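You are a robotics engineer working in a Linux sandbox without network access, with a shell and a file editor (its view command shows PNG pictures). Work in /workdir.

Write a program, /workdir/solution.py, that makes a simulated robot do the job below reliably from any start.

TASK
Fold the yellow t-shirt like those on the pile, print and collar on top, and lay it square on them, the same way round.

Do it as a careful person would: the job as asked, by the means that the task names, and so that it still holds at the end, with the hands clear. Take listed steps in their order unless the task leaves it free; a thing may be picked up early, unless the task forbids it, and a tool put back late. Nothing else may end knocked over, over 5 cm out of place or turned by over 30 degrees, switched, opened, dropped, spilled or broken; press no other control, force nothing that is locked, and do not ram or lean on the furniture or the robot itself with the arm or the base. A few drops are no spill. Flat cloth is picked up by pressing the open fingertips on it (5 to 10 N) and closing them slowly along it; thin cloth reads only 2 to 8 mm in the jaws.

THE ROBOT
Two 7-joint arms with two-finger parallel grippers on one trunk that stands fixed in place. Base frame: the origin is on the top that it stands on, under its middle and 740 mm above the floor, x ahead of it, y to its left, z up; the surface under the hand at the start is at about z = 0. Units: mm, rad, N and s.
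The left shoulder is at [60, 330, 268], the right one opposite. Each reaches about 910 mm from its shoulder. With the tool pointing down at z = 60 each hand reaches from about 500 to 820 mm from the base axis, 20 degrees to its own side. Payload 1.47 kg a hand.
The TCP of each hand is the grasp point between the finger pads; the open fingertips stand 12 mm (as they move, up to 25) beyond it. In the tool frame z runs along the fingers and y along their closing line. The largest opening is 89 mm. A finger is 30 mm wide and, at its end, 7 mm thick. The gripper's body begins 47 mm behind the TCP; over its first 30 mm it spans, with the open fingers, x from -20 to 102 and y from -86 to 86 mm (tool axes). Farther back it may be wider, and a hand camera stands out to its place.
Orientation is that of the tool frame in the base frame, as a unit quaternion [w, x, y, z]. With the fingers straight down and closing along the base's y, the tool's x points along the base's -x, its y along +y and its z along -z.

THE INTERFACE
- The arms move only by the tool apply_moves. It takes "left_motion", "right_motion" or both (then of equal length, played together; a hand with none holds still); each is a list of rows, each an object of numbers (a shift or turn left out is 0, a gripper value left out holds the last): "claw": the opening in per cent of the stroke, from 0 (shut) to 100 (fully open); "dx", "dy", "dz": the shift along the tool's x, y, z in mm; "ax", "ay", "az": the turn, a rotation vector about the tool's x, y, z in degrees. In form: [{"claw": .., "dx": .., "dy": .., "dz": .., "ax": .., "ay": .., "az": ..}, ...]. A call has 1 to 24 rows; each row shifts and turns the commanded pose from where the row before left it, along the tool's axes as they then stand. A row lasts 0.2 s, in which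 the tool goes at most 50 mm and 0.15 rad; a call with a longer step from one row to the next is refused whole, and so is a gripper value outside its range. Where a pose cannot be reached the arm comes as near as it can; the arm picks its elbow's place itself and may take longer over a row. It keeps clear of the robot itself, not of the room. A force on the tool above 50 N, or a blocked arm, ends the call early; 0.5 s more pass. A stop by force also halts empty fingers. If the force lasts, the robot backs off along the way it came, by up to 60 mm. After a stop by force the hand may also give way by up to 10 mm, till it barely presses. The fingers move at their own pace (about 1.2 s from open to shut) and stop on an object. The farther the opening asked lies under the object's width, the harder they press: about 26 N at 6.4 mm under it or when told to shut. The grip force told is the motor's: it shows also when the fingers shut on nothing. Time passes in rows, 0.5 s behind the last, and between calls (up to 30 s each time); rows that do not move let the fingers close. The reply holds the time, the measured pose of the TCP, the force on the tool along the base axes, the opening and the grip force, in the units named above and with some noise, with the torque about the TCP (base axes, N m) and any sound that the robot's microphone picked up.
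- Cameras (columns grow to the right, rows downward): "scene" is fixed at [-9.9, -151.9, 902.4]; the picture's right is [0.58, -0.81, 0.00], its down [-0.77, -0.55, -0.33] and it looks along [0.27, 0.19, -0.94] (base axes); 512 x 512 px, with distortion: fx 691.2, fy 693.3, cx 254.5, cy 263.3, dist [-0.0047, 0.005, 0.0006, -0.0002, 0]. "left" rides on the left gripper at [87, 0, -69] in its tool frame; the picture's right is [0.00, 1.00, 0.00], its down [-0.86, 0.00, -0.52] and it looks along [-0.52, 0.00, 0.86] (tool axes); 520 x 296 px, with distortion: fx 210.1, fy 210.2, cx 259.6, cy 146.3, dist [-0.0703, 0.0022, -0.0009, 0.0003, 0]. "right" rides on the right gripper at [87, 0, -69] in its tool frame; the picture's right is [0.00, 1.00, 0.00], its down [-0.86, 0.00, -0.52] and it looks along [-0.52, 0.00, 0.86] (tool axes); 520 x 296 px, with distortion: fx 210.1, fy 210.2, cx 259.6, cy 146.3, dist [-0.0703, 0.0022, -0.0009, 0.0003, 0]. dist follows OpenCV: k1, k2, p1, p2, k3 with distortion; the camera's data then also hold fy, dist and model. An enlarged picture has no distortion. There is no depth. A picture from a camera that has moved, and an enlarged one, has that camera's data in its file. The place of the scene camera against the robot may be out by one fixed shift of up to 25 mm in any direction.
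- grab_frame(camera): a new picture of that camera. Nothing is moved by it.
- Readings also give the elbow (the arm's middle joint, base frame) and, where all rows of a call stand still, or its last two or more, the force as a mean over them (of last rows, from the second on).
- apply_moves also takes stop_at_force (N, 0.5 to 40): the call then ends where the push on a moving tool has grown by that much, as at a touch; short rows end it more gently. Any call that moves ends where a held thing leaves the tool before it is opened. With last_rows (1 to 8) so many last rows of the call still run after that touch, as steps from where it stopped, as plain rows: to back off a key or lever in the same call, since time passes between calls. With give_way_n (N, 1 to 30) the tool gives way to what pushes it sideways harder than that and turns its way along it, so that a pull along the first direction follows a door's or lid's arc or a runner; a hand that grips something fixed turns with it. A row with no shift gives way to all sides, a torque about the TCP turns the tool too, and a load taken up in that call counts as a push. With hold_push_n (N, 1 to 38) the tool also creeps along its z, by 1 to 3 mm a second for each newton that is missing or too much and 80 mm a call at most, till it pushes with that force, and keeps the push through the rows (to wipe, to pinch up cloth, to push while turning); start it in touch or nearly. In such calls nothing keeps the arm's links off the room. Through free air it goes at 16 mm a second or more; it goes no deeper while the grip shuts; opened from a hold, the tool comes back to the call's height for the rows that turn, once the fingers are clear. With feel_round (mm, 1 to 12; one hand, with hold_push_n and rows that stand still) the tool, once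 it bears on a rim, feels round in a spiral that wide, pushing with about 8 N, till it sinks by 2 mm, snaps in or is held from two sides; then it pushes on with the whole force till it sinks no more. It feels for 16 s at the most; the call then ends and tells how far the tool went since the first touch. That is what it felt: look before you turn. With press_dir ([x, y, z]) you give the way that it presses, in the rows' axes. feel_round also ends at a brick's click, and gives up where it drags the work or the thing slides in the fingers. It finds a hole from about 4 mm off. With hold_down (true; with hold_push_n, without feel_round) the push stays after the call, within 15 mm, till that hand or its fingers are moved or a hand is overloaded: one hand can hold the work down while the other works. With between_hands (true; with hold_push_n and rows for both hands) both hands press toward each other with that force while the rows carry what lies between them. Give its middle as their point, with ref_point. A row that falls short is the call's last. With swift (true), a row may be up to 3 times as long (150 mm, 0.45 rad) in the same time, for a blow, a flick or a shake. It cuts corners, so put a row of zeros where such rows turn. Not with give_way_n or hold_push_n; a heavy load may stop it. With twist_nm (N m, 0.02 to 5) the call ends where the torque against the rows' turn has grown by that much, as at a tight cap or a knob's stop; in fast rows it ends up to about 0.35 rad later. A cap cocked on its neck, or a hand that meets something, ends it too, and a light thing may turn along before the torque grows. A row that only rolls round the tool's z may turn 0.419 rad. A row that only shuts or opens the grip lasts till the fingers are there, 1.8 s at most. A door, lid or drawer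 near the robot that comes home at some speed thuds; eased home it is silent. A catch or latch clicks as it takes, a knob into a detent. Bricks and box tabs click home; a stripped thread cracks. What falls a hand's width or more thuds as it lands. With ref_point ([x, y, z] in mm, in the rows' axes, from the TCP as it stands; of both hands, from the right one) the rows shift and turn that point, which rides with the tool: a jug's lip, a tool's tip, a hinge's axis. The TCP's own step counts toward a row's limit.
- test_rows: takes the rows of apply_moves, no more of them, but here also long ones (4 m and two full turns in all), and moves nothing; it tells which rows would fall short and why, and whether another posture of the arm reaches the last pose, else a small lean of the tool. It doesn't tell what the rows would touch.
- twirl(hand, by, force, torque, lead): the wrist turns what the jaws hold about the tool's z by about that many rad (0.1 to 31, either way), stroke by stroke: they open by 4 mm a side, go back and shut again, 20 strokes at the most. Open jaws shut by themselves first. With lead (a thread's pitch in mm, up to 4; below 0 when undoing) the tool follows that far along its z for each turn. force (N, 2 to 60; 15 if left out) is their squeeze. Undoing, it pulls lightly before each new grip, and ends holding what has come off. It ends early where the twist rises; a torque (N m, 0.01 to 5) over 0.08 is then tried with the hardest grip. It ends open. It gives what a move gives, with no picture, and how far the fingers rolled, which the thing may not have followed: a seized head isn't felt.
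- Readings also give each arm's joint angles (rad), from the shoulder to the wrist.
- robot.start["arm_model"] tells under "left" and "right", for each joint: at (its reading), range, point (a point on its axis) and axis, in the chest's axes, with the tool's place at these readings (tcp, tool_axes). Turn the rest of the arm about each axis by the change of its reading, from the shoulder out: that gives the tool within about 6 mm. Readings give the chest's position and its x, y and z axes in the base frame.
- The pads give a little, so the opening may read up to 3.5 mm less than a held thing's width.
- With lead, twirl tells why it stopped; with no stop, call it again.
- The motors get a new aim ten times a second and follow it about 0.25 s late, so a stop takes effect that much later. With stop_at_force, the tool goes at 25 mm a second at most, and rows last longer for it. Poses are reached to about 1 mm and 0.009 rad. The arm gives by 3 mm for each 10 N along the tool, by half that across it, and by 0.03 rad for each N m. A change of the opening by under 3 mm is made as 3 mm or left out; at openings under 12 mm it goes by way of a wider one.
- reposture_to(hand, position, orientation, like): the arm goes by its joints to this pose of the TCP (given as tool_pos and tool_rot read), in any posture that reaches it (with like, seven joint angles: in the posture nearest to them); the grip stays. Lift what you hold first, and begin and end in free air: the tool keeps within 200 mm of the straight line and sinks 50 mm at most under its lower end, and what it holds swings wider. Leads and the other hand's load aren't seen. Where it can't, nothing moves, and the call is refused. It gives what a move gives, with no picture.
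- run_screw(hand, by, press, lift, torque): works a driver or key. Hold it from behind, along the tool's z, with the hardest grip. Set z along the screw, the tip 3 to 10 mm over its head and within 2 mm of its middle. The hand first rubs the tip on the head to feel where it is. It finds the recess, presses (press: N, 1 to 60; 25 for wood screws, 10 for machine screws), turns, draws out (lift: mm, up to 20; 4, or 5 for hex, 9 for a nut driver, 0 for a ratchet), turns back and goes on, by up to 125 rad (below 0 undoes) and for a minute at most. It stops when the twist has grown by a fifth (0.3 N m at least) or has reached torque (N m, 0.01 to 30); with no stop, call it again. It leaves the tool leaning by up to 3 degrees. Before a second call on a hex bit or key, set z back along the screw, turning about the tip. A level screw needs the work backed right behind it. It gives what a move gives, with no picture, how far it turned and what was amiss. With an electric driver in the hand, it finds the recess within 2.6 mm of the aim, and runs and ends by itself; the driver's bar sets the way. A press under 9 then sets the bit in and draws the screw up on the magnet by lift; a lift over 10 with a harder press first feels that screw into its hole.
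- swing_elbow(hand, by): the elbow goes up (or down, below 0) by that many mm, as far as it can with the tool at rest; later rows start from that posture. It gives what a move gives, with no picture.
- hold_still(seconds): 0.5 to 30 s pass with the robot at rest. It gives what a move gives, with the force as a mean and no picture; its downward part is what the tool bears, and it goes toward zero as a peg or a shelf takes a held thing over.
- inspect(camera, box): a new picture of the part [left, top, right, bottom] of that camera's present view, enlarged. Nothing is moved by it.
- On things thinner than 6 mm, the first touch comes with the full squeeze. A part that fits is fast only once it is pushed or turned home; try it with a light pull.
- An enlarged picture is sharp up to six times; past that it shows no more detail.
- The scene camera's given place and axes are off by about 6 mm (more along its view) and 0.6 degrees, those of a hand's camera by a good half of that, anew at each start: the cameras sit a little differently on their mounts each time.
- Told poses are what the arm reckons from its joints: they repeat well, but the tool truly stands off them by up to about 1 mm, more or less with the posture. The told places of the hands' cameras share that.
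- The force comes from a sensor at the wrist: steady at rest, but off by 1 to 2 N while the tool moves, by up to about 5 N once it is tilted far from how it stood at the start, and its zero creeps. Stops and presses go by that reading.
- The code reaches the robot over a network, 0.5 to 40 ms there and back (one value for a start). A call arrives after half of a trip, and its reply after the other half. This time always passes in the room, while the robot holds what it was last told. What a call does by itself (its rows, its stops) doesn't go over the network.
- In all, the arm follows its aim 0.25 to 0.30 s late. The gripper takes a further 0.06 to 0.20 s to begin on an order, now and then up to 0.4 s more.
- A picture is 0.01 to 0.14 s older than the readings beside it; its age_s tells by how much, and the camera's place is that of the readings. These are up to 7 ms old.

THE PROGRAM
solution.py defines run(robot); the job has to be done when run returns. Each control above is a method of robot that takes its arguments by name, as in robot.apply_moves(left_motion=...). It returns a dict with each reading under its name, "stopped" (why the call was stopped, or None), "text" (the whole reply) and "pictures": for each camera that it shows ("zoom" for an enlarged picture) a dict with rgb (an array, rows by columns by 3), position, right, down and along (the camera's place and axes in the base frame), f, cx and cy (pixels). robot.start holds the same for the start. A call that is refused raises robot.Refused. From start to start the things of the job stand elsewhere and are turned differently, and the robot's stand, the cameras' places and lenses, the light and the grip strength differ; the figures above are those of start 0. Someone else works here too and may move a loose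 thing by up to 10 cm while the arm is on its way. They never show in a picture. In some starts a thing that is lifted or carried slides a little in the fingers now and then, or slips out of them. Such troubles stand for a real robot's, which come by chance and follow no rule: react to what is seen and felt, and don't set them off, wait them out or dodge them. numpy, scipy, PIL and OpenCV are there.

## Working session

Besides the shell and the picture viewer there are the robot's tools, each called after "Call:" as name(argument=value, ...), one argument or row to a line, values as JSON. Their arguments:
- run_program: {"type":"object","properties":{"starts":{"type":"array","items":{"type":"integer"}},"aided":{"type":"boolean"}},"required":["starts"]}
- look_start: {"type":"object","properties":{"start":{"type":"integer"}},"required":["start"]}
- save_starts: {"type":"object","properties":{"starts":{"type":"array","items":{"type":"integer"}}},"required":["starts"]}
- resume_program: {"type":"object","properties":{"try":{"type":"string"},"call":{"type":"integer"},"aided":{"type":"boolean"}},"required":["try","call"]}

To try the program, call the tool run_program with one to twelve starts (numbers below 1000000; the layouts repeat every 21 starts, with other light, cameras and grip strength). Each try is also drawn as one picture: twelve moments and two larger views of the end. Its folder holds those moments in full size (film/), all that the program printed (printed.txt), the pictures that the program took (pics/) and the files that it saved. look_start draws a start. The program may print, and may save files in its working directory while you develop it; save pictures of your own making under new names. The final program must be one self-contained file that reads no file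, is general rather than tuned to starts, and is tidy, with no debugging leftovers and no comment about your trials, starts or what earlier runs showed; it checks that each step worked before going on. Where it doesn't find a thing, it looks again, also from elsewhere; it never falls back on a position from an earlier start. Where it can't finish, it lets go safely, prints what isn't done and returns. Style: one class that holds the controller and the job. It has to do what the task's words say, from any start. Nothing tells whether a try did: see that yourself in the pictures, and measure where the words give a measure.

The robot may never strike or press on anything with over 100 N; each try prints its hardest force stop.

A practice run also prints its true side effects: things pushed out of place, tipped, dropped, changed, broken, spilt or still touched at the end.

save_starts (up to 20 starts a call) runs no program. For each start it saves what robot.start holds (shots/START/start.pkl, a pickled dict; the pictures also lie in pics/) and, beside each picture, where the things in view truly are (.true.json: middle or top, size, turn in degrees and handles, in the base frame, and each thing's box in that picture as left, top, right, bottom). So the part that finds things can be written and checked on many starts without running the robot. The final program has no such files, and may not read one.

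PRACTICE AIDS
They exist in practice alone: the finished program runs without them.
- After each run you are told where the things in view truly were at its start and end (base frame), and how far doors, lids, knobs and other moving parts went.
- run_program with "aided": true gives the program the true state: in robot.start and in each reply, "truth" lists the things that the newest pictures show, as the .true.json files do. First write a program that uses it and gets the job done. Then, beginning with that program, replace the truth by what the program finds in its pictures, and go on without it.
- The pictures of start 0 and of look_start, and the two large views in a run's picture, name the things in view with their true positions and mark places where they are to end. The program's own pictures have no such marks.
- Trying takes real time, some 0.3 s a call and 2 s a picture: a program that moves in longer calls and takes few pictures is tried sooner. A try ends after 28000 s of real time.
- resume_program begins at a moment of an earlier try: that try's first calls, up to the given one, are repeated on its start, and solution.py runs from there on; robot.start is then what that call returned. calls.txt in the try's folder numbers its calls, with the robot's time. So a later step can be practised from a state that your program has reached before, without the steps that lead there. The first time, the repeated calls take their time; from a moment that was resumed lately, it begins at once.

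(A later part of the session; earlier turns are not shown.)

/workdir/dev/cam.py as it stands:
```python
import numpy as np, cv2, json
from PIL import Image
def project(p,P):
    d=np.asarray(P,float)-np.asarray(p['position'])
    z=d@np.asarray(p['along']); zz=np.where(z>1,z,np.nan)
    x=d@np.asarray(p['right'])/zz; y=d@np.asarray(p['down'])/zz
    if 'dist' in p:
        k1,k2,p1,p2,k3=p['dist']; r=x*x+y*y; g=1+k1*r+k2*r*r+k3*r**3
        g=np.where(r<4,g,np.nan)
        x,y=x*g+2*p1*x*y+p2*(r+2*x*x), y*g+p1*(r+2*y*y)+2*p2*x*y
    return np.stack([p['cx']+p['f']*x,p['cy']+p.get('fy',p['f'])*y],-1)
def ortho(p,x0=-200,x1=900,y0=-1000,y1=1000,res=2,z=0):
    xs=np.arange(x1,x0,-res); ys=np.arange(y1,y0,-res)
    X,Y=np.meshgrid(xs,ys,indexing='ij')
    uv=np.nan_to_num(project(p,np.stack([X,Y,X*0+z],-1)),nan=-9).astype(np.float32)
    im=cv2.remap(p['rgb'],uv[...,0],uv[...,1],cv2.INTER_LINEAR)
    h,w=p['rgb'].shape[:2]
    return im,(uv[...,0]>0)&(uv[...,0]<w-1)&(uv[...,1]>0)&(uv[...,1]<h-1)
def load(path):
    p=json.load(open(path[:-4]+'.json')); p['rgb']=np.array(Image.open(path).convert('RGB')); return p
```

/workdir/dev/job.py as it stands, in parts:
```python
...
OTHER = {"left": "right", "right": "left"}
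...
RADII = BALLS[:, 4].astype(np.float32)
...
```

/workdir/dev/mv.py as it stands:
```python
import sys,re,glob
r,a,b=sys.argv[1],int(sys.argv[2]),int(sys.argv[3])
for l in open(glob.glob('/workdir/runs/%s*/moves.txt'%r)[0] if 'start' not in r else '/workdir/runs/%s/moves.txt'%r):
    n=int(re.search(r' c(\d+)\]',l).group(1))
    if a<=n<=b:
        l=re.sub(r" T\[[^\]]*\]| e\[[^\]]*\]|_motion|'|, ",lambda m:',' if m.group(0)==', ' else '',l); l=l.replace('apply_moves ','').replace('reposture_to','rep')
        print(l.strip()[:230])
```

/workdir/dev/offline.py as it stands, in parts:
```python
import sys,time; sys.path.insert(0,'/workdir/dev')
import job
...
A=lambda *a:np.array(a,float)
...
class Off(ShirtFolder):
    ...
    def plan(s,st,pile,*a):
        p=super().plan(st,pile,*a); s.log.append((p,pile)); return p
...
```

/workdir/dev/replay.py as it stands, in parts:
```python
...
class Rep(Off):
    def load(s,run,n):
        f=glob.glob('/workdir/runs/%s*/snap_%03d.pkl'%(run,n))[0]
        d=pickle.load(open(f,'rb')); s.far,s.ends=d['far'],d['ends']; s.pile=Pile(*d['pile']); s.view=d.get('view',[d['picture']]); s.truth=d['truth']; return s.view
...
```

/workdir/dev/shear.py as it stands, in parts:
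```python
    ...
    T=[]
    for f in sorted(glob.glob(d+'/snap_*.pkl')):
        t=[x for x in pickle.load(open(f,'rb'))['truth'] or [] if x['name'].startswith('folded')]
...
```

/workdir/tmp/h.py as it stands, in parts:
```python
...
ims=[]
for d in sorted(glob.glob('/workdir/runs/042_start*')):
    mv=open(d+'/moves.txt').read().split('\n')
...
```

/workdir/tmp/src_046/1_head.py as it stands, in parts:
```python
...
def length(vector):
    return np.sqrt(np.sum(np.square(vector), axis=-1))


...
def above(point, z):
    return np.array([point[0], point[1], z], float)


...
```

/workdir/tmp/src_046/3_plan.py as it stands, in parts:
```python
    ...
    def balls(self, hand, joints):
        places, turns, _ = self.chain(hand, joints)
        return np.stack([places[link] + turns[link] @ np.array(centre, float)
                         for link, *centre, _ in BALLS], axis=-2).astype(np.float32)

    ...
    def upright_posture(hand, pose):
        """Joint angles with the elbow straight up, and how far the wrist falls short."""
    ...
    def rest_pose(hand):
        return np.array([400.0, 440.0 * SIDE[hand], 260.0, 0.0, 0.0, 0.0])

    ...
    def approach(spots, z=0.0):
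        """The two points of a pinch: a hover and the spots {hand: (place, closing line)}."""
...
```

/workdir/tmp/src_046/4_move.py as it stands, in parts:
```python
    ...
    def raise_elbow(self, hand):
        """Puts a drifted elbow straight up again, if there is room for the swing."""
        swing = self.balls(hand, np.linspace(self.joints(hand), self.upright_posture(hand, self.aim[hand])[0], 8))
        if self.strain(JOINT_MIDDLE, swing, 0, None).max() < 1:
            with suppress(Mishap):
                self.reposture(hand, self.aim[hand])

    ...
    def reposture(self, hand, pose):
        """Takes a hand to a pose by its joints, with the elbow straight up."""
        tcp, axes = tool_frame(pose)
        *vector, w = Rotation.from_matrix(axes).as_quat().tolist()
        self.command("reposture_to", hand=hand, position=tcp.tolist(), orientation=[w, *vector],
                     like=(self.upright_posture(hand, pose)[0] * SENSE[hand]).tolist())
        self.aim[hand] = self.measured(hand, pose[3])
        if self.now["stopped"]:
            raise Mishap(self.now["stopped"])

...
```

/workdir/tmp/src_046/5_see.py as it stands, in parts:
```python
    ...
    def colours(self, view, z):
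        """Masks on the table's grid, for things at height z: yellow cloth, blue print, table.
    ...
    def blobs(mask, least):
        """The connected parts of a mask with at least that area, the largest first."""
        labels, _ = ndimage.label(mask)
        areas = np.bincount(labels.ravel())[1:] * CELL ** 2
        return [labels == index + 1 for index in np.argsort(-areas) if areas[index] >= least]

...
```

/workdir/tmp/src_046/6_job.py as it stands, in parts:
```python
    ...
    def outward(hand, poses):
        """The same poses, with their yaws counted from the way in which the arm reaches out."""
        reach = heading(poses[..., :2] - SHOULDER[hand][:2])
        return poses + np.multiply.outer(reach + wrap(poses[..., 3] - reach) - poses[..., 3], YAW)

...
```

View /workdir/tmp/a.png

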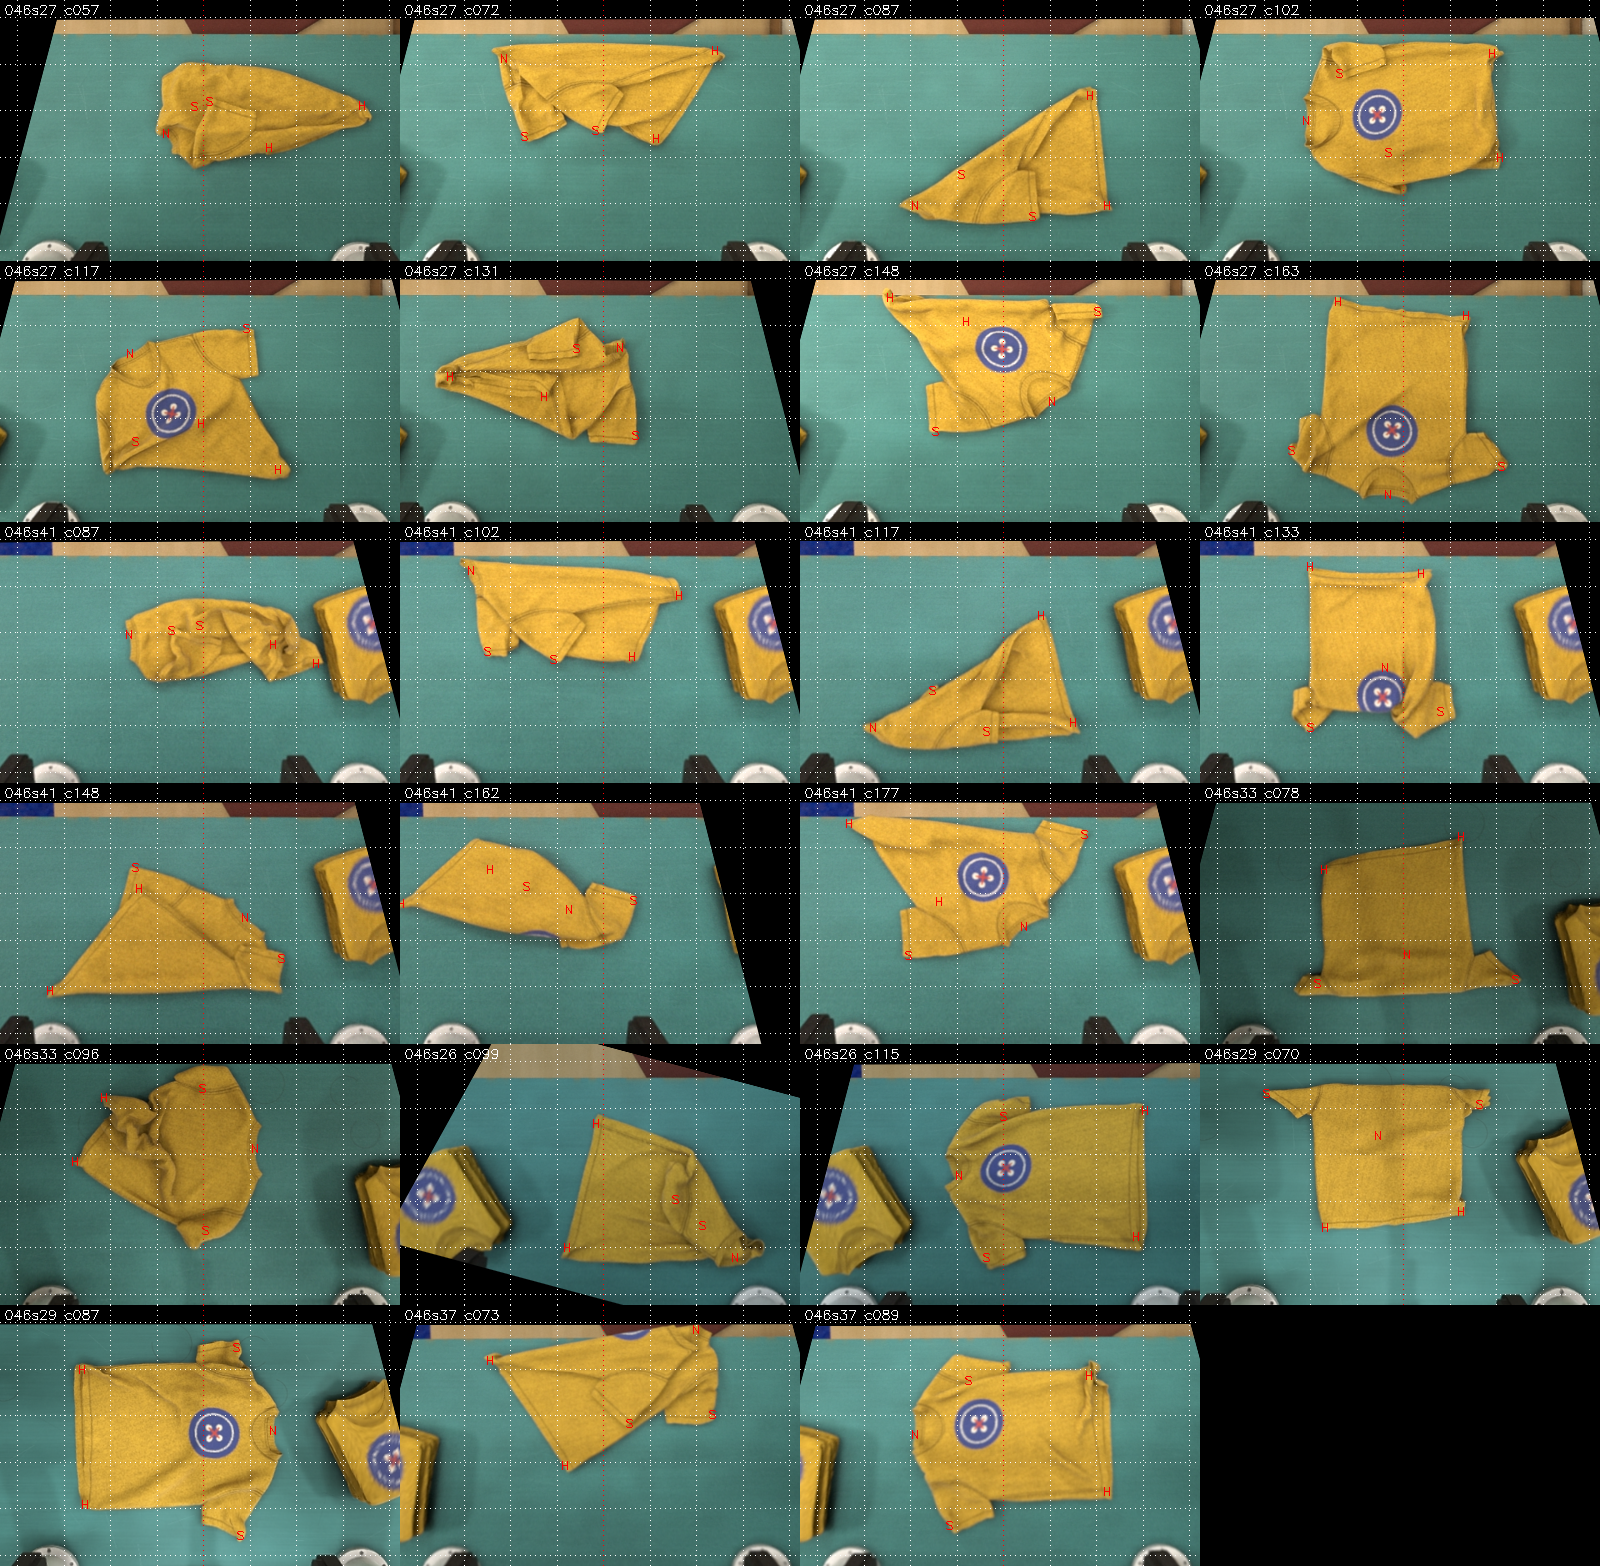

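```bash
cd /workdir; python dev/mv.py 046_start33 82 93; grep -h "span\|> spread" runs/046_start41/log.txt runs/046_start27/log.txt | cut -c1-130 | grep span | tr '\n' ' ' | sed 's/stopped in row[^[]*//g'; echo; python dev/mv.py 046_start22 30 41; tail -22 runs/046_start30/log.txt | cut -c1-220; python dev/ends.py '046_start30' '046_start29'
```

```text
[804s t=150 c82] {left: 3,right: 3} l:[460,165,10,-80,0,0] F[-0.4,-0.1,0.1] o35.2 q3=-0.0 r:[510,-94,9,-80,0,0] F[-0.1,-0.2,0.3] o35.2 q3=-0.0
[827s t=152 c83] {left: 7,right: 7,hold_push_n: 7.0} l:[445,160,3,-80,0,1] F[0.1,1.5,8.1] o3.8 q3=0.0 r:[494,-96,2,-80,0,0] F[1.3,-0.2,4.9] o2.9 q3=-0.0
[862s t=156 c84] {left: 14,right: 14} l:[308,130,456,-80,0,-1] F[-0.2,-0.3,-0.6] o3.5 q3=0.1 r:[352,-124,455,-80,0,0] F[0.0,0.1,-0.1] o2.6 q3=0.1
[895s t=160 c85] {left: 17,right: 17} l:[233,-242,454,-1,-12,-12] F[-0.3,-0.3,-0.2] o3.2 q3=0.6 r:[489,-246,455,-1,-12,12] F[-0.1,-0.5,-0.3] o2.6 q3=-0.3
[906s t=162 c86] rep {hand: left} l:[230,-240,456,-1,-12,-12] F[-0.2,-0.2,-0.5] o3.2 q3=-0.0 r:[490,-245,455,-1,-12,12] F[0.0,-0.4,-0.4] o2.6 q3=-0.3
[915s t=163 c87] rep {hand: right} l:[230,-240,455,-1,-12,-12] F[0.0,-0.2,-0.5] o3.2 q3=0.0 r:[490,-245,454,-1,-12,12] F[-0.2,-0.4,-0.1] o2.6 q3=0.0
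[928s t=165 c88] hold_still {seconds: 1.5} l:[230,-240,455,-1,-12,-12] F[0.0,-0.3,-0.6] o3.2 q3=0.0 r:[490,-245,455,-1,-12,12] F[-0.2,-0.4,-0.1] o2.6 q3=0.0
[976s t=170 c89] {left: 24,right: 24} l:[228,196,18,-1,24,-12] F[-0.9,-0.4,-0.2] o3.2 q3=-0.7 r:[489,192,20,-1,0,0] F[0.1,-0.1,0.3] o2.6 q3=0.3
[989s t=172 c90] {left: 3,right: 3} l:[228,196,18,-1,24,-12] F[-0.4,-0.3,-0.3] o31.4 q3=-0.7 r:[489,192,20,-1,0,0] F[0.2,-0.1,-0.1] o30.4 q3=0.3
[1005s t=174 c91] {left: 4,right: 4} l:[228,237,117,-1,24,0] F[-0.4,-0.1,-0.4] o31.4 q3=-0.5 r:[488,233,119,-1,0,12] F[0.1,-0.4,0.0] o30.4 q3=0.3
[1019s t=176 c92] rep {hand: left} l:[400,440,261,0,0,0] F[-0.1,-0.2,-0.5] o31.4 q3=-0.0 r:[488,233,119,-1,0,12] F[0.1,-0.4,0.0] o30.4 q3=0.3
[1034s t=178 c93] rep {hand: right} l:[400,440,260,0,0,0] F[0.1,-0.1,-0.2] o31.4 q3=-0.0 r:[384,0,480,0,-12,0] F[-0.5,-0.2,0.1] o30.4 q3=0.1
[990s t=172 c94]   span 470.0 [1243s t=207 c109]   span 434.0 [1560s t=244 c125]   span 243.0 [1889s t=276 c140]   span 480.0 None [2505s t=341 c169]   span 489.0 None [2822s t=375 c184]   span 480.0 None [705s t=118 c64]   span 480.0 None [904s t=153 c79]   span 413.0 [1093s t=184 c94]   span 361.0 [1328s t=214 c109]   span 397.0 [1959s t=280 c138]   span 467.0 [2346s t=312 c155]   span 402.0 
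[73s t=41 c31] rep {hand: right} l:[400,440,261,0,0,0] F[0.0,-0.5,0.0] o0.0 q3=-0.0 r:[320,-440,280,90,0,0] F[0.1,0.1,0.2] o88.3 q3=0.0
[76s t=44 c33] rep {hand: right} l:[400,440,261,0,0,0] F[0.2,-0.5,-0.2] o0.0 q3=-0.0 r:[319,0,280,90,0,0] F[0.1,-0.1,0.1] o88.3 q3=0.0
[80s t=46 c35] rep {hand: right} l:[400,440,261,0,0,0] F[-0.1,-0.4,-0.1] o0.0 q3=-0.0 r:[320,-220,280,90,0,0] F[0.1,-0.1,0.2] o88.3 q3=-0.0
[83s t=48 c37] rep {hand: right} l:[400,440,261,0,0,0] F[-0.2,-0.5,0.0] o0.0 q3=-0.0 r:[401,-440,260,0,0,0] F[0.1,0.0,0.1] o88.3 q3=-0.0
[86s t=50 c38] rep {hand: left} l:[384,211,480,0,-12,0] F[0.0,-0.2,-0.2] o0.0 q3=0.0 r:[401,-439,260,0,0,0] F[0.1,0.1,0.2] o88.3 q3=-0.0
[89s t=52 c39] {left: 1} l:[385,211,479,0,-12,0] F[0.0,0.0,0.0] o88.8 q3=0.0 r:[401,-439,260,0,0,0] F[0.1,0.1,0.2] o88.3 q3=-0.0
[1698s t=330 c173]   true [[405, -217, 15], [334, -209, 16], [318, -128, 9], [434, -118, 10]] neck [366.0, -224.0, 13.0] 0.27
[1698s t=330 c173]   pile Pile(centre=array([359.6, 524.6]), collar=np.float64(164.05460357666016), length=np.float64(216.80939554985576), width=np.float64(181.94233938223965), top=np.float64(54.24378960364123), mark=arr
[1698s t=330 c173] > stack plans 21/0.04
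[1699s t=330 c173] > pinch 64 [0. 1.] 10.0 plans 32/0.04
[1809s t=344 c178]   grip [8.5, 8.5]
[2502s t=380 c193]   true [[239, 512, 73], [275, 574, 70], [357, 565, 71], [326, 459, 71]] neck [260.0, 544.0, 64.0] 0.26
[2502s t=380 c193] square [-6.2 -3.5 20.4 10.8] print off [18.4 10.2]
[2502s t=380 c193] > return_pile
[2503s t=380 c193] > shove 7 ('left', array([332.1, 428.4,  -7.4, 614.1,   6. ,   0. ]), array([ 0, -1]))
[2649s t=393 c197] > check_pile
[2653s t=395 c200]   true [[282, 658, 73], [321, 718, 70], [403, 705, 71], [367, 602, 71]] neck [305.0, 689.0, 64.0] 0.26
[2653s t=395 c200]   pile Pile(centre=array([393.1, 664.6]), collar=np.float64(157.270263671875), length=np.float64(216.80939554985576), width=np.float64(181.94233938223965), top=np.float64(87.24378960364123), mark=array
[2654s t=395 c200] > shove 5 ('left', array([501.4, 619.3,  -5.9, 337.3,  12. ,   0. ]), array([1, 0]))
[2769s t=407 c204] > check_pile
[2774s t=408 c207]   true [[181, 716, 73], [224, 773, 70], [305, 754, 71], [262, 654, 71]] neck [206.0, 746.0, 64.0] 0.26
[2774s t=408 c207]   pile Pile(centre=array([293.8, 714.6]), collar=np.float64(153.43495178222656), length=np.float64(216.80939554985576), width=np.float64(181.94233938223965), top=np.float64(87.24378960364123), mark=arr
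[2775s t=408 c207] > shove 1 ('left', array([338.5, 804. ,  -5.9, 423.4,  12. ,   0. ]), array([0, 1]))
[2822s t=417 c211] > check_pile
[2827s t=420 c214]   true [[168, 700, 72], [214, 755, 70], [294, 733, 71], [246, 634, 71]] neck [194.0, 728.0, 64.0] 0.26
[2827s t=420 c214]   pile Pile(centre=array([281. , 693.6]), collar=np.float64(150.60394668579102), length=np.float64(216.80939554985576), width=np.float64(181.94233938223965), top=np.float64(87.24378960364123), mark=arr
[2830s t=422 c215] END
[2834s t=425 c218]   true [[168, 700, 72], [214, 755, 70], [294, 733, 71], [246, 634, 71]] neck [194.0, 728.0, 64.0] 0.26
```

View /workdir/tmp/a.png

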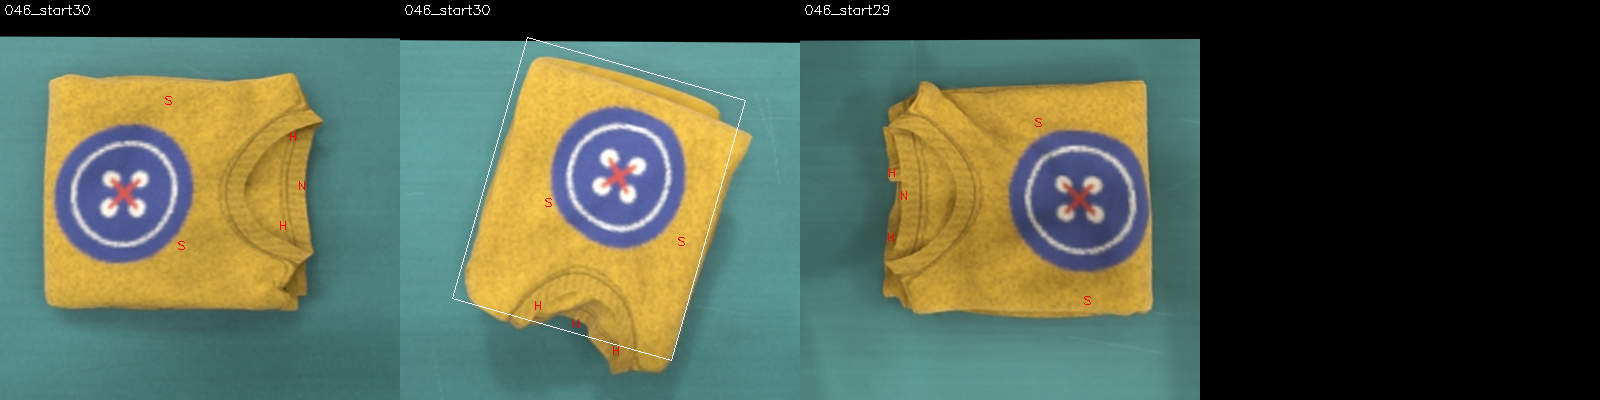

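View /workdir/runs/046_start30/film.png

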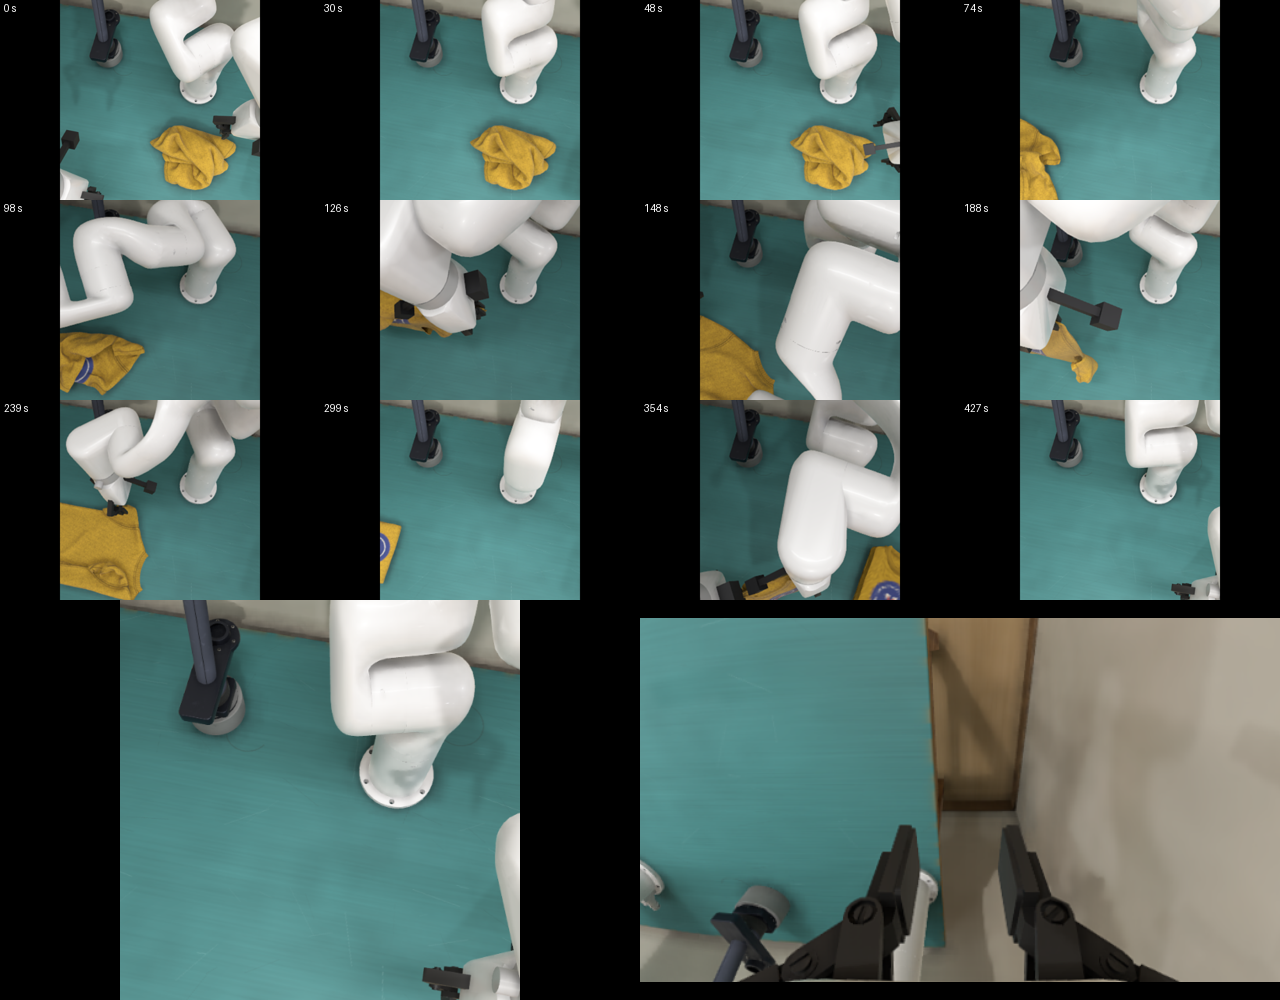

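```bash
cd /workdir; cat > tmp/gaps.py <<'EOF'
import sys,re,glob; sys.path.insert(0,'/workdir/dev')
from offline import *
j=Off(4)
def gap(h,p,q):
    p=j.outward(h,np.array(p,float)); q=j.outward(OTHER[h],np.array(q,float))
    a=j.balls(h,j.upright_posture(h,p)[0]); b=j.balls(OTHER[h],j.upright_posture(OTHER[h],q)[0])
    g=length(a[:,None]-b)-RADII[:,None]-RADII
    i,k=np.unravel_index(g.argmin(),g.shape); return round(float(g.min())),int(i),int(k)
print('refused',gap('left',[175.9,-200.8,112.6,-101,6,0],j.rest_pose('right')), gap('left',[188,-208,0,-101,24,0],j.rest_pose('right')))
for jaws in (90,0):
    p=j.plan([j.approach({'right':(A(209,212),jaws)},0.)],None); print(p.cost,p.strain,p.paths[0]['right'],gap('right',p.paths[0]['right'][0],j.rest_pose('left')))
acc=[];bad=[]
for f in glob.glob('/workdir/runs/0[34]*/moves.txt'):
    for l in open(f):
        m=re.search(r"l:(\[[^\]]*\]).*?q3=(\S+).* r:(\[[^\]]*\]).*?q3=(\S+)",l)
        if not m: continue
        L,R=eval(m.group(1)),eval(m.group(3))
        if abs(float(m.group(2)))>.25 or abs(float(m.group(4)))>.25: continue
        g=gap('left',L,R)
        if 'meet' in l: bad.append((g,f[14:26],L,R,l[l.index('meet')-60:][:130]))
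        elif 'reposture' in l: acc.append((g,f[14:26],L,R))
for a in sorted(acc)[:22]: print(a)
print()
for a in bad[:10]: print(a)
for h,p in (('right',[442,168,8,-2,12,-16]),('right',[394,169,10,-4,24,-15]),('right',[264,-118,5,149,12,-19]),('right',[264,-140,15,149,12,-6]),('right',[424,-211,10,-5,12,20])):
    q,s=j.upright_posture(h,np.array(p,float)); print(h,p,q,s)
EOF
python tmp/gaps.py; grep -h "c122\]" runs/046_start34/moves.txt | cut -c250-900;  grep -h "c148\]" runs/046_start21/moves.txt | cut -c250-900
```

```text
refused (20, 15, 0) (-19, 8, 0)
1.7952452916547415e-27 8.975484077181289e-29 [[209. 212. 110. 180.   0.   0.]
 [209. 212.   0. 180.   0.   0.]] (43, 15, 0)
2.4684065974433383e-27 1.1219355096476613e-28 [[209. 212. 110.  90.   0.   0.]
 [209. 212.   0.  90.   0.   0.]] (56, 10, 0)
((24, 13, 8), '042_start6/m', [450, 219, 460, 0, -20, 0], [455, 85, 276, -180, 0, 0])
((25, 4, 10), '042_start5/m', [493, 190, 455, 0, 0, 0], [227, 189, 455, 0, 0, 12])
((25, 5, 8), '044_start4/m', [400, 440, 260, 0, 0, 0], [228, 319, 282, 90, -12, 0])
((26, 4, 10), '042_start2/m', [493, 242, 455, 0, 0, 0], [228, 242, 455, 0, 0, 24])
((26, 5, 9), '039_start15/', [420, 242, 455, -45, 0, 0], [158, 242, 455, 60, -12, 12])
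((26, 8, 12), '046_start21/', [454, -89, 236, -180, 0, 0], [450, -220, 460, 0, -20, 0])
((26, 13, 8), '039_start6/m', [449, 220, 460, 0, -20, 0], [455, 85, 276, -180, 0, 0])
((27, 4, 10), '046_start23/', [492, 243, 455, 0, 0, 0], [229, 242, 456, 0, 0, 24])
((27, 11, 4), '042_start8/m', [231, -192, 455, 0, 0, -12], [489, -192, 455, 0, 0, 0])
((27, 11, 5), '046_start33/', [230, -240, 455, -1, -12, -12], [490, -245, 454, -1, -12, 12])
((28, 4, 10), '046_start30/', [491, 242, 455, 0, 0, 0], [230, 243, 455, 0, 0, 24])
((28, 8, 6), '042_start0/m', [217, -215, 110, 17, 0, 0], [457, -147, 110, 17, 0, 0])
((29, 7, 8), '039_start6/m', [498, -206, 110, 47, 0, 0], [244, -192, 110, -44, 12, -12])
((29, 15, 12), '042_start9/m', [439, 406, 288, -99, 0, 0], [412, 263, 289, -89, 12, 8])
((29, 15, 15), '046_start36/', [116, 107, 110, -91, 12, 0], [168, -126, 109, 89, 12, 12])
((30, 15, 0), '033_start4/m', [228, -248, 110, 178, 0, 0], [478, -249, 110, -3, 12, 0])
((31, 4, 10), '039_start6/m', [494, 242, 455, 45, 0, 0], [227, 242, 455, -45, 12, 24])
((31, 4, 10), '046_start37/', [488, 242, 456, 0, 0, 0], [232, 242, 456, 0, 0, 24])
((31, 8, 6), '042_start10/', [219, -238, 110, 1, 0, 0], [468, -235, 110, 1, 0, 0])
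((32, 8, 8), '046_start33/', [490, -243, 455, 0, -24, -24], [229, -243, 455, 15, 12, -12])
((32, 15, 0), '046_start34/', [239, -230, 125, 175, 0, -12], [400, -441, 259, 0, 0, 0])
((32, 15, 7), '046_start41/', [345, -300, 354, -45, -18, 0], [400, -440, 260, 0, 0, 0])

((23, 15, 0), '042_start1/m', [188, -208, 124, -101, 7, 0], [400, -440, 261, 0, 0, 0], "proached as far as the arm can: row 5 (row 5: the arm would meet the other arm; short by 17.0 mm and 0.0 rad)']\n")
((36, 11, 0), '042_start1/m', [189, -207, 94, -101, 7, 0], [400, -440, 261, 0, 0, 0], "proached as far as the arm can: row 2 (row 2: the arm would meet the other arm; short by 18.0 mm and 0.0 rad)']\n")
right [442, 168, 8, -2, 12, -16] [0.92 1.36 0.   0.4  0.   1.73 0.92] 0.31737262162682145
right [394, 169, 10, -4, 24, -15] [0.9  1.37 0.   0.4  0.18 1.83 0.91] 0.0132230248080901
right [264, -118, 5, 149, 12, -19] [ 0.6  -0.15  0.    3.06 -2.88  0.16  0.83] 109.99164526343289
right [264, -140, 15, 149, 12, -6] [ 0.77 -0.27  0.    3.03 -0.65  0.29 -1.22] 7.532328686679641
right [424, -211, 10, -5, 12, 20] [ 0.13  0.2   0.    2.44  0.61  0.72 -0.25] 0.3295098231027189
, 0.05] o11.6 q3=0.1 e[247, -100, 296]  ['right hand out of reach, approached as far as the arm can: row 6 (row 6: the arm is stretched; short by 1.0 mm and 0.07 rad)']
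2, -0.06] o4.1 q3=0.9 e[25, -279, 559] stopped in row 7 (right hand): the arm was blocked; the commanded pose is now the measured one ['stops so far: 1', 'stopped in row 7 (right hand): the arm was blocked; the commanded pose is now the measured one']
```

```bash
cd /workdir; python dev/mv.py 046_start22 24 31 | cut -c1-150; python dev/mv.py 046_start22 50 66 | cut -c1-170; grep "take_away\|pinch" runs/046_start22/log.txt | cut -c1-250; cat > tmp/cal.py <<'EOF'
import sys,re,glob,pickle; sys.path.insert(0,'/workdir/dev')
from offline import *
j=Off(4)
for d in sorted(glob.glob('/workdir/runs/046_start*'))+sorted(glob.glob('/workdir/runs/042_start*')):
    log=open(d+'/log.txt').read(); m=re.search(r'c(\d+)\] calibrated \w+ \d \[\s*(\S+)\s+(\S+)',log); n=int(m.group(1)); mark=A(m.group(2),m.group(3))
    fs=[f for f in sorted(glob.glob(d+'/snap_*.pkl')) if int(f[-7:-4])<=n][1:]
    out=[]; S={k:[] for k in 'mcf'}
    for f in fs:
        s=pickle.load(open(f,'rb')); j.far,j.ends=s['far'],s['ends']; view=s['view']
        printed=ndimage.binary_closing(j.colours(view,58.)[1],iterations=3)
        bl=min(j.blobs(ndimage.binary_fill_holes(printed),4000),key=lambda b:length(j.cells[b].mean(0)-mark),default=None)
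        if bl is None: continue
        p=j.cells[bl]; mid=p.mean(0); c,r=cv2.minEnclosingCircle(p.astype(np.float32))
        out.append(f'{len(p)*4}/{length(mid-c):.1f}')
        S['m'].append((view,mid)); S['c'].append((view,np.array(c)))
        if len(p)*4>.93*np.pi*r*r: S['f'].append((view,mid))
    res=[]
    for k,v in S.items():
        rows, sides = [np.eye(9)[3:] / np.repeat([3.0, 0.005], 3)[:, None]], [np.zeros(6)]
        for view,seen in v:
            axes = np.array([view[0]["right"], view[0]["down"], view[0]["along"]])
            ray = above(seen, 58.) - view[0]["position"]
            square = np.eye(3) - np.outer(ray, ray) / (ray @ ray)
            rows.append(square @ np.hstack([np.eye(3), -axes.T, np.cross(ray, axes).T])); sides.append(square @ view[0]["position"])
        fit, misfit = np.linalg.lstsq(np.vstack(rows), np.concatenate(sides), rcond=None)[:2]
        res.append(f'{k}{len(v)}:{fit[2]:.0f}({misfit.sum():.0f})')
    print(d[-12:],*res,*out)
EOF
python tmp/cal.py
```

```text
[56s t=33 c24] rep {hand: right} l:[400,440,261,0,0,0] F[0.0,-0.5,0.0] o0.0 q3=-0.0 r:[96,-74,359,0,-12,0] F[0.0,-0.1,-0.2] o88.3 q3=0.1
[61s t=36 c27] rep {hand: right} l:[400,440,261,0,0,0] F[0.0,-0.6,0.0] o0.0 q3=-0.0 r:[404,154,474,30,-18,0] F[0.3,-0.1,0.1] o88.3 q3=-0.1
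[73s t=41 c31] rep {hand: right} l:[400,440,261,0,0,0] F[0.0,-0.5,0.0] o0.0 q3=-0.0 r:[320,-440,280,90,0,0] F[0.1,0.1,0.2] o88.3 q3=0.0
[109s t=66 c50] rep {hand: right} l:[401,439,260,0,0,0] F[-0.1,-0.4,-0.4] o88.8 q3=-0.0 r:[400,-440,260,0,0,0] F[0.3,-0.2,0.0] o88.3 q3=-0.0
[112s t=68 c51] rep {hand: left} l:[385,212,480,0,-12,0] F[-0.4,-0.2,-0.5] o88.8 q3=0.0 r:[400,-439,260,0,0,0] F[0.3,-0.1,0.1] o88.3 q3=-0.0
[120s t=72 c54] rep {hand: left} l:[400,440,260,0,0,0] F[0.0,-0.3,0.0] o88.8 q3=-0.0 r:[400,-439,260,0,0,0] F[0.3,-0.1,0.1] o88.3 q3=-0.0
[123s t=75 c55] rep {hand: right} l:[401,441,260,0,0,0] F[-0.1,-0.1,-0.2] o88.8 q3=-0.0 r:[210,213,110,0,0,0] F[0.3,-0.1,0.1] o88.3 q3=0.0
[126s t=77 c56] {right: 1} l:[401,441,260,0,0,0] F[0.0,-0.2,-0.1] o88.8 q3=-0.0 r:[209,213,110,0,0,0] F[0.4,-0.1,0.2] o44.8 q3=0.0
[179s t=79 c57] {right: 3} l:[401,441,260,0,0,0] F[0.0,-0.3,-0.2] o88.8 q3=-0.0 r:[208,216,14,0,0,0] F[-0.2,-1.4,10.7] o45.2 q3=0.0
[285s t=82 c58] {right: 3,hold_push_n: 7.0} l:[401,441,260,0,0,0] F[0.0,-0.2,-0.1] o88.8 q3=-0.0 r:[209,216,18,0,0,1] F[0.7,0.6,6.6] o4.3 q3=0.0
[321s t=84 c59] {right: 5} l:[401,441,260,0,0,0] F[0.0,-0.2,-0.2] o88.8 q3=-0.0 r:[208,215,199,0,0,0] F[0.2,-0.2,-0.5] o4.1 q3=0.0
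[343s t=86 c60] rep {hand: right} l:[401,441,260,0,0,0] F[-0.1,-0.3,-0.1] o88.8 q3=-0.0 r:[389,216,519,0,-24,24] F[0.6,-0.1,-0.8] o4.1 q3=-0.0
[379s t=91 c61] {right: 15} l:[401,441,260,0,0,0] F[-0.1,-0.2,0.1] o88.8 q3=-0.0 r:[362,-366,520,0,0,0] F[0.3,-0.2,-0.6] o4.1 q3=-0.5
[389s t=92 c62] {right: 2} l:[401,441,260,0,0,0] F[0.0,-0.2,-0.2] o88.8 q3=-0.0 r:[360,-408,483,0,0,0] F[0.2,0.0,-0.6] o4.1 q3=-0.5
[406s t=93 c63] rep {hand: right} l:[401,441,260,0,0,0] F[0.0,-0.3,-0.2] o88.8 q3=-0.0 r:[360,-408,482,0,0,0] F[0.1,-0.2,-0.6] o4.1 q3=0.0
[440s t=96 c64] {right: 11} l:[401,441,260,0,0,0] F[0.0,-0.3,-0.2] o88.8 q3=-0.0 r:[359,-407,70,0,0,0] F[0.1,0.1,0.0] o4.1 q3=-0.0
[460s t=98 c65] {right: 3} l:[401,441,260,0,0,0] F[0.0,-0.3,-0.1] o88.8 q3=-0.0 r:[360,-407,70,0,0,0] F[0.2,-0.2,0.1] o36.0 q3=-0.0
[469s t=99 c66] {right: 3} l:[401,441,260,0,0,0] F[0.0,-0.2,-0.1] o88.8 q3=-0.0 r:[360,-407,170,0,0,0] F[0.4,-0.2,-0.1] o36.0 q3=-0.0
[66s t=36 c29] > take_away [array([205., 211.])] 0.0 [[(array([ 360. , -407.7]), 520), (array([ 360. , -407.7]), 70)]]
[66s t=36 c29] > pinch 50 plans 0/0.00
[92s t=52 c41] > take_away [array([209., 212.])] 0.0 [[(array([ 360. , -407.7]), 520), (array([ 360. , -407.7]), 70)]]
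[92s t=52 c41] > pinch 50 plans 0/0.00
[116s t=68 c53] > take_away [array([209., 213.])] 0.0 [[(array([ 360. , -407.7]), 520), (array([ 360. , -407.7]), 70)]]
[116s t=68 c53] > pinch 50 plans 0/0.00
/046_start21 m5:50(4) c5:49(3) f4:44(2) 8276/0.6 8240/1.0 8172/0.8 7828/2.5 8220/0.8
/046_start22 m4:54(1) c4:63(1) f0:0(0) 8212/1.7 8268/1.5 8588/2.4 7396/4.2
/046_start23 m5:59(1) c5:59(1) f5:59(1) 8364/0.6 8368/0.8 8460/1.2 8468/0.8 8256/1.0
/046_start26 m5:61(1) c5:61(1) f5:61(1) 8780/1.0 8848/1.1 9128/0.6 8832/0.9 8792/0.8
/046_start27 m5:57(2) c5:56(3) f0:0(0) 7712/2.8 8040/1.6 8048/2.1 8056/2.8 7672/1.9
/046_start29 m5:62(1) c5:61(1) f5:62(1) 8596/0.8 8616/0.7 8776/0.8 8736/0.7 8460/0.8
/046_start30 m5:54(12) c5:52(8) f4:50(4) 8416/0.6 8360/0.9 8308/0.5 8224/2.3 8228/1.0
/046_start33 m5:63(4) c5:61(2) f4:60(2) 8448/0.8 8464/0.8 8640/0.9 7812/3.5 8356/1.1
/046_start34 m5:52(2) c5:52(1) f3:54(1) 8232/0.8 8088/1.2 8216/0.6 8272/1.2 7828/1.2
/046_start36 m5:55(5) c5:54(6) f5:55(5) 8420/1.6 8456/0.9 8376/0.4 8612/0.9 8268/0.8
/046_start37 m5:63(7) c5:61(2) f4:65(1) 8540/0.8 8516/0.7 8860/0.9 7828/4.6 8448/1.0
/046_start41 m5:25(62) c5:49(6) f4:52(5) 8268/0.6 8264/0.7 8352/0.8 4240/17.6 8264/0.7
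s/042_start0 m5:59(4) c5:56(2) f4:59(1) 8536/0.7 8536/1.0 8700/0.8 7844/2.8 8472/0.5
s/042_start1 m4:37(2) c4:49(5) f3:186(1) 8244/0.5 8284/1.0 8284/0.7 7172/5.2
/042_start10 m5:58(9) c5:65(1) f4:66(1) 8628/0.6 8620/1.0 8992/0.9 7412/6.3 8492/0.6
/042_start13 m5:58(2) c5:57(3) f0:0(0) 7584/2.2 7420/1.7 7824/3.3 7692/2.7 7264/1.4
/042_start15 m5:62(2) c5:60(2) f5:62(2) 8540/0.5 8652/0.5 8744/0.4 8564/1.4 8492/0.7
/042_start19 m5:65(46) c5:64(4) f4:65(4) 8636/0.6 8620/0.7 8920/0.6 5744/10.7 8484/0.8
s/042_start2 m5:56(3) c5:58(2) f0:0(0) 7396/1.2 7728/2.8 7884/2.4 7056/0.7 7204/1.4
s/042_start3 m5:58(7) c5:56(6) f5:58(7) 8432/1.1 8416/0.6 8320/1.0 8276/1.4 8416/0.6
s/042_start5 m5:59(2) c5:61(3) f5:59(2) 8472/0.7 8500/0.7 8620/0.7 8592/1.5 8460/0.7
s/042_start6 m5:63(3) c5:62(2) f5:63(3) 8940/0.7 8932/0.9 9376/0.7 9048/0.7 8744/1.3
s/042_start8 m5:56(2) c5:53(2) f5:56(2) 8344/0.5 8372/0.6 8292/0.6 8452/1.0 8320/0.8
s/042_start9 m5:58(6) c5:56(5) f5:58(6) 8580/0.7 8552/0.6 8840/0.7 8748/1.1 8296/1.3
```

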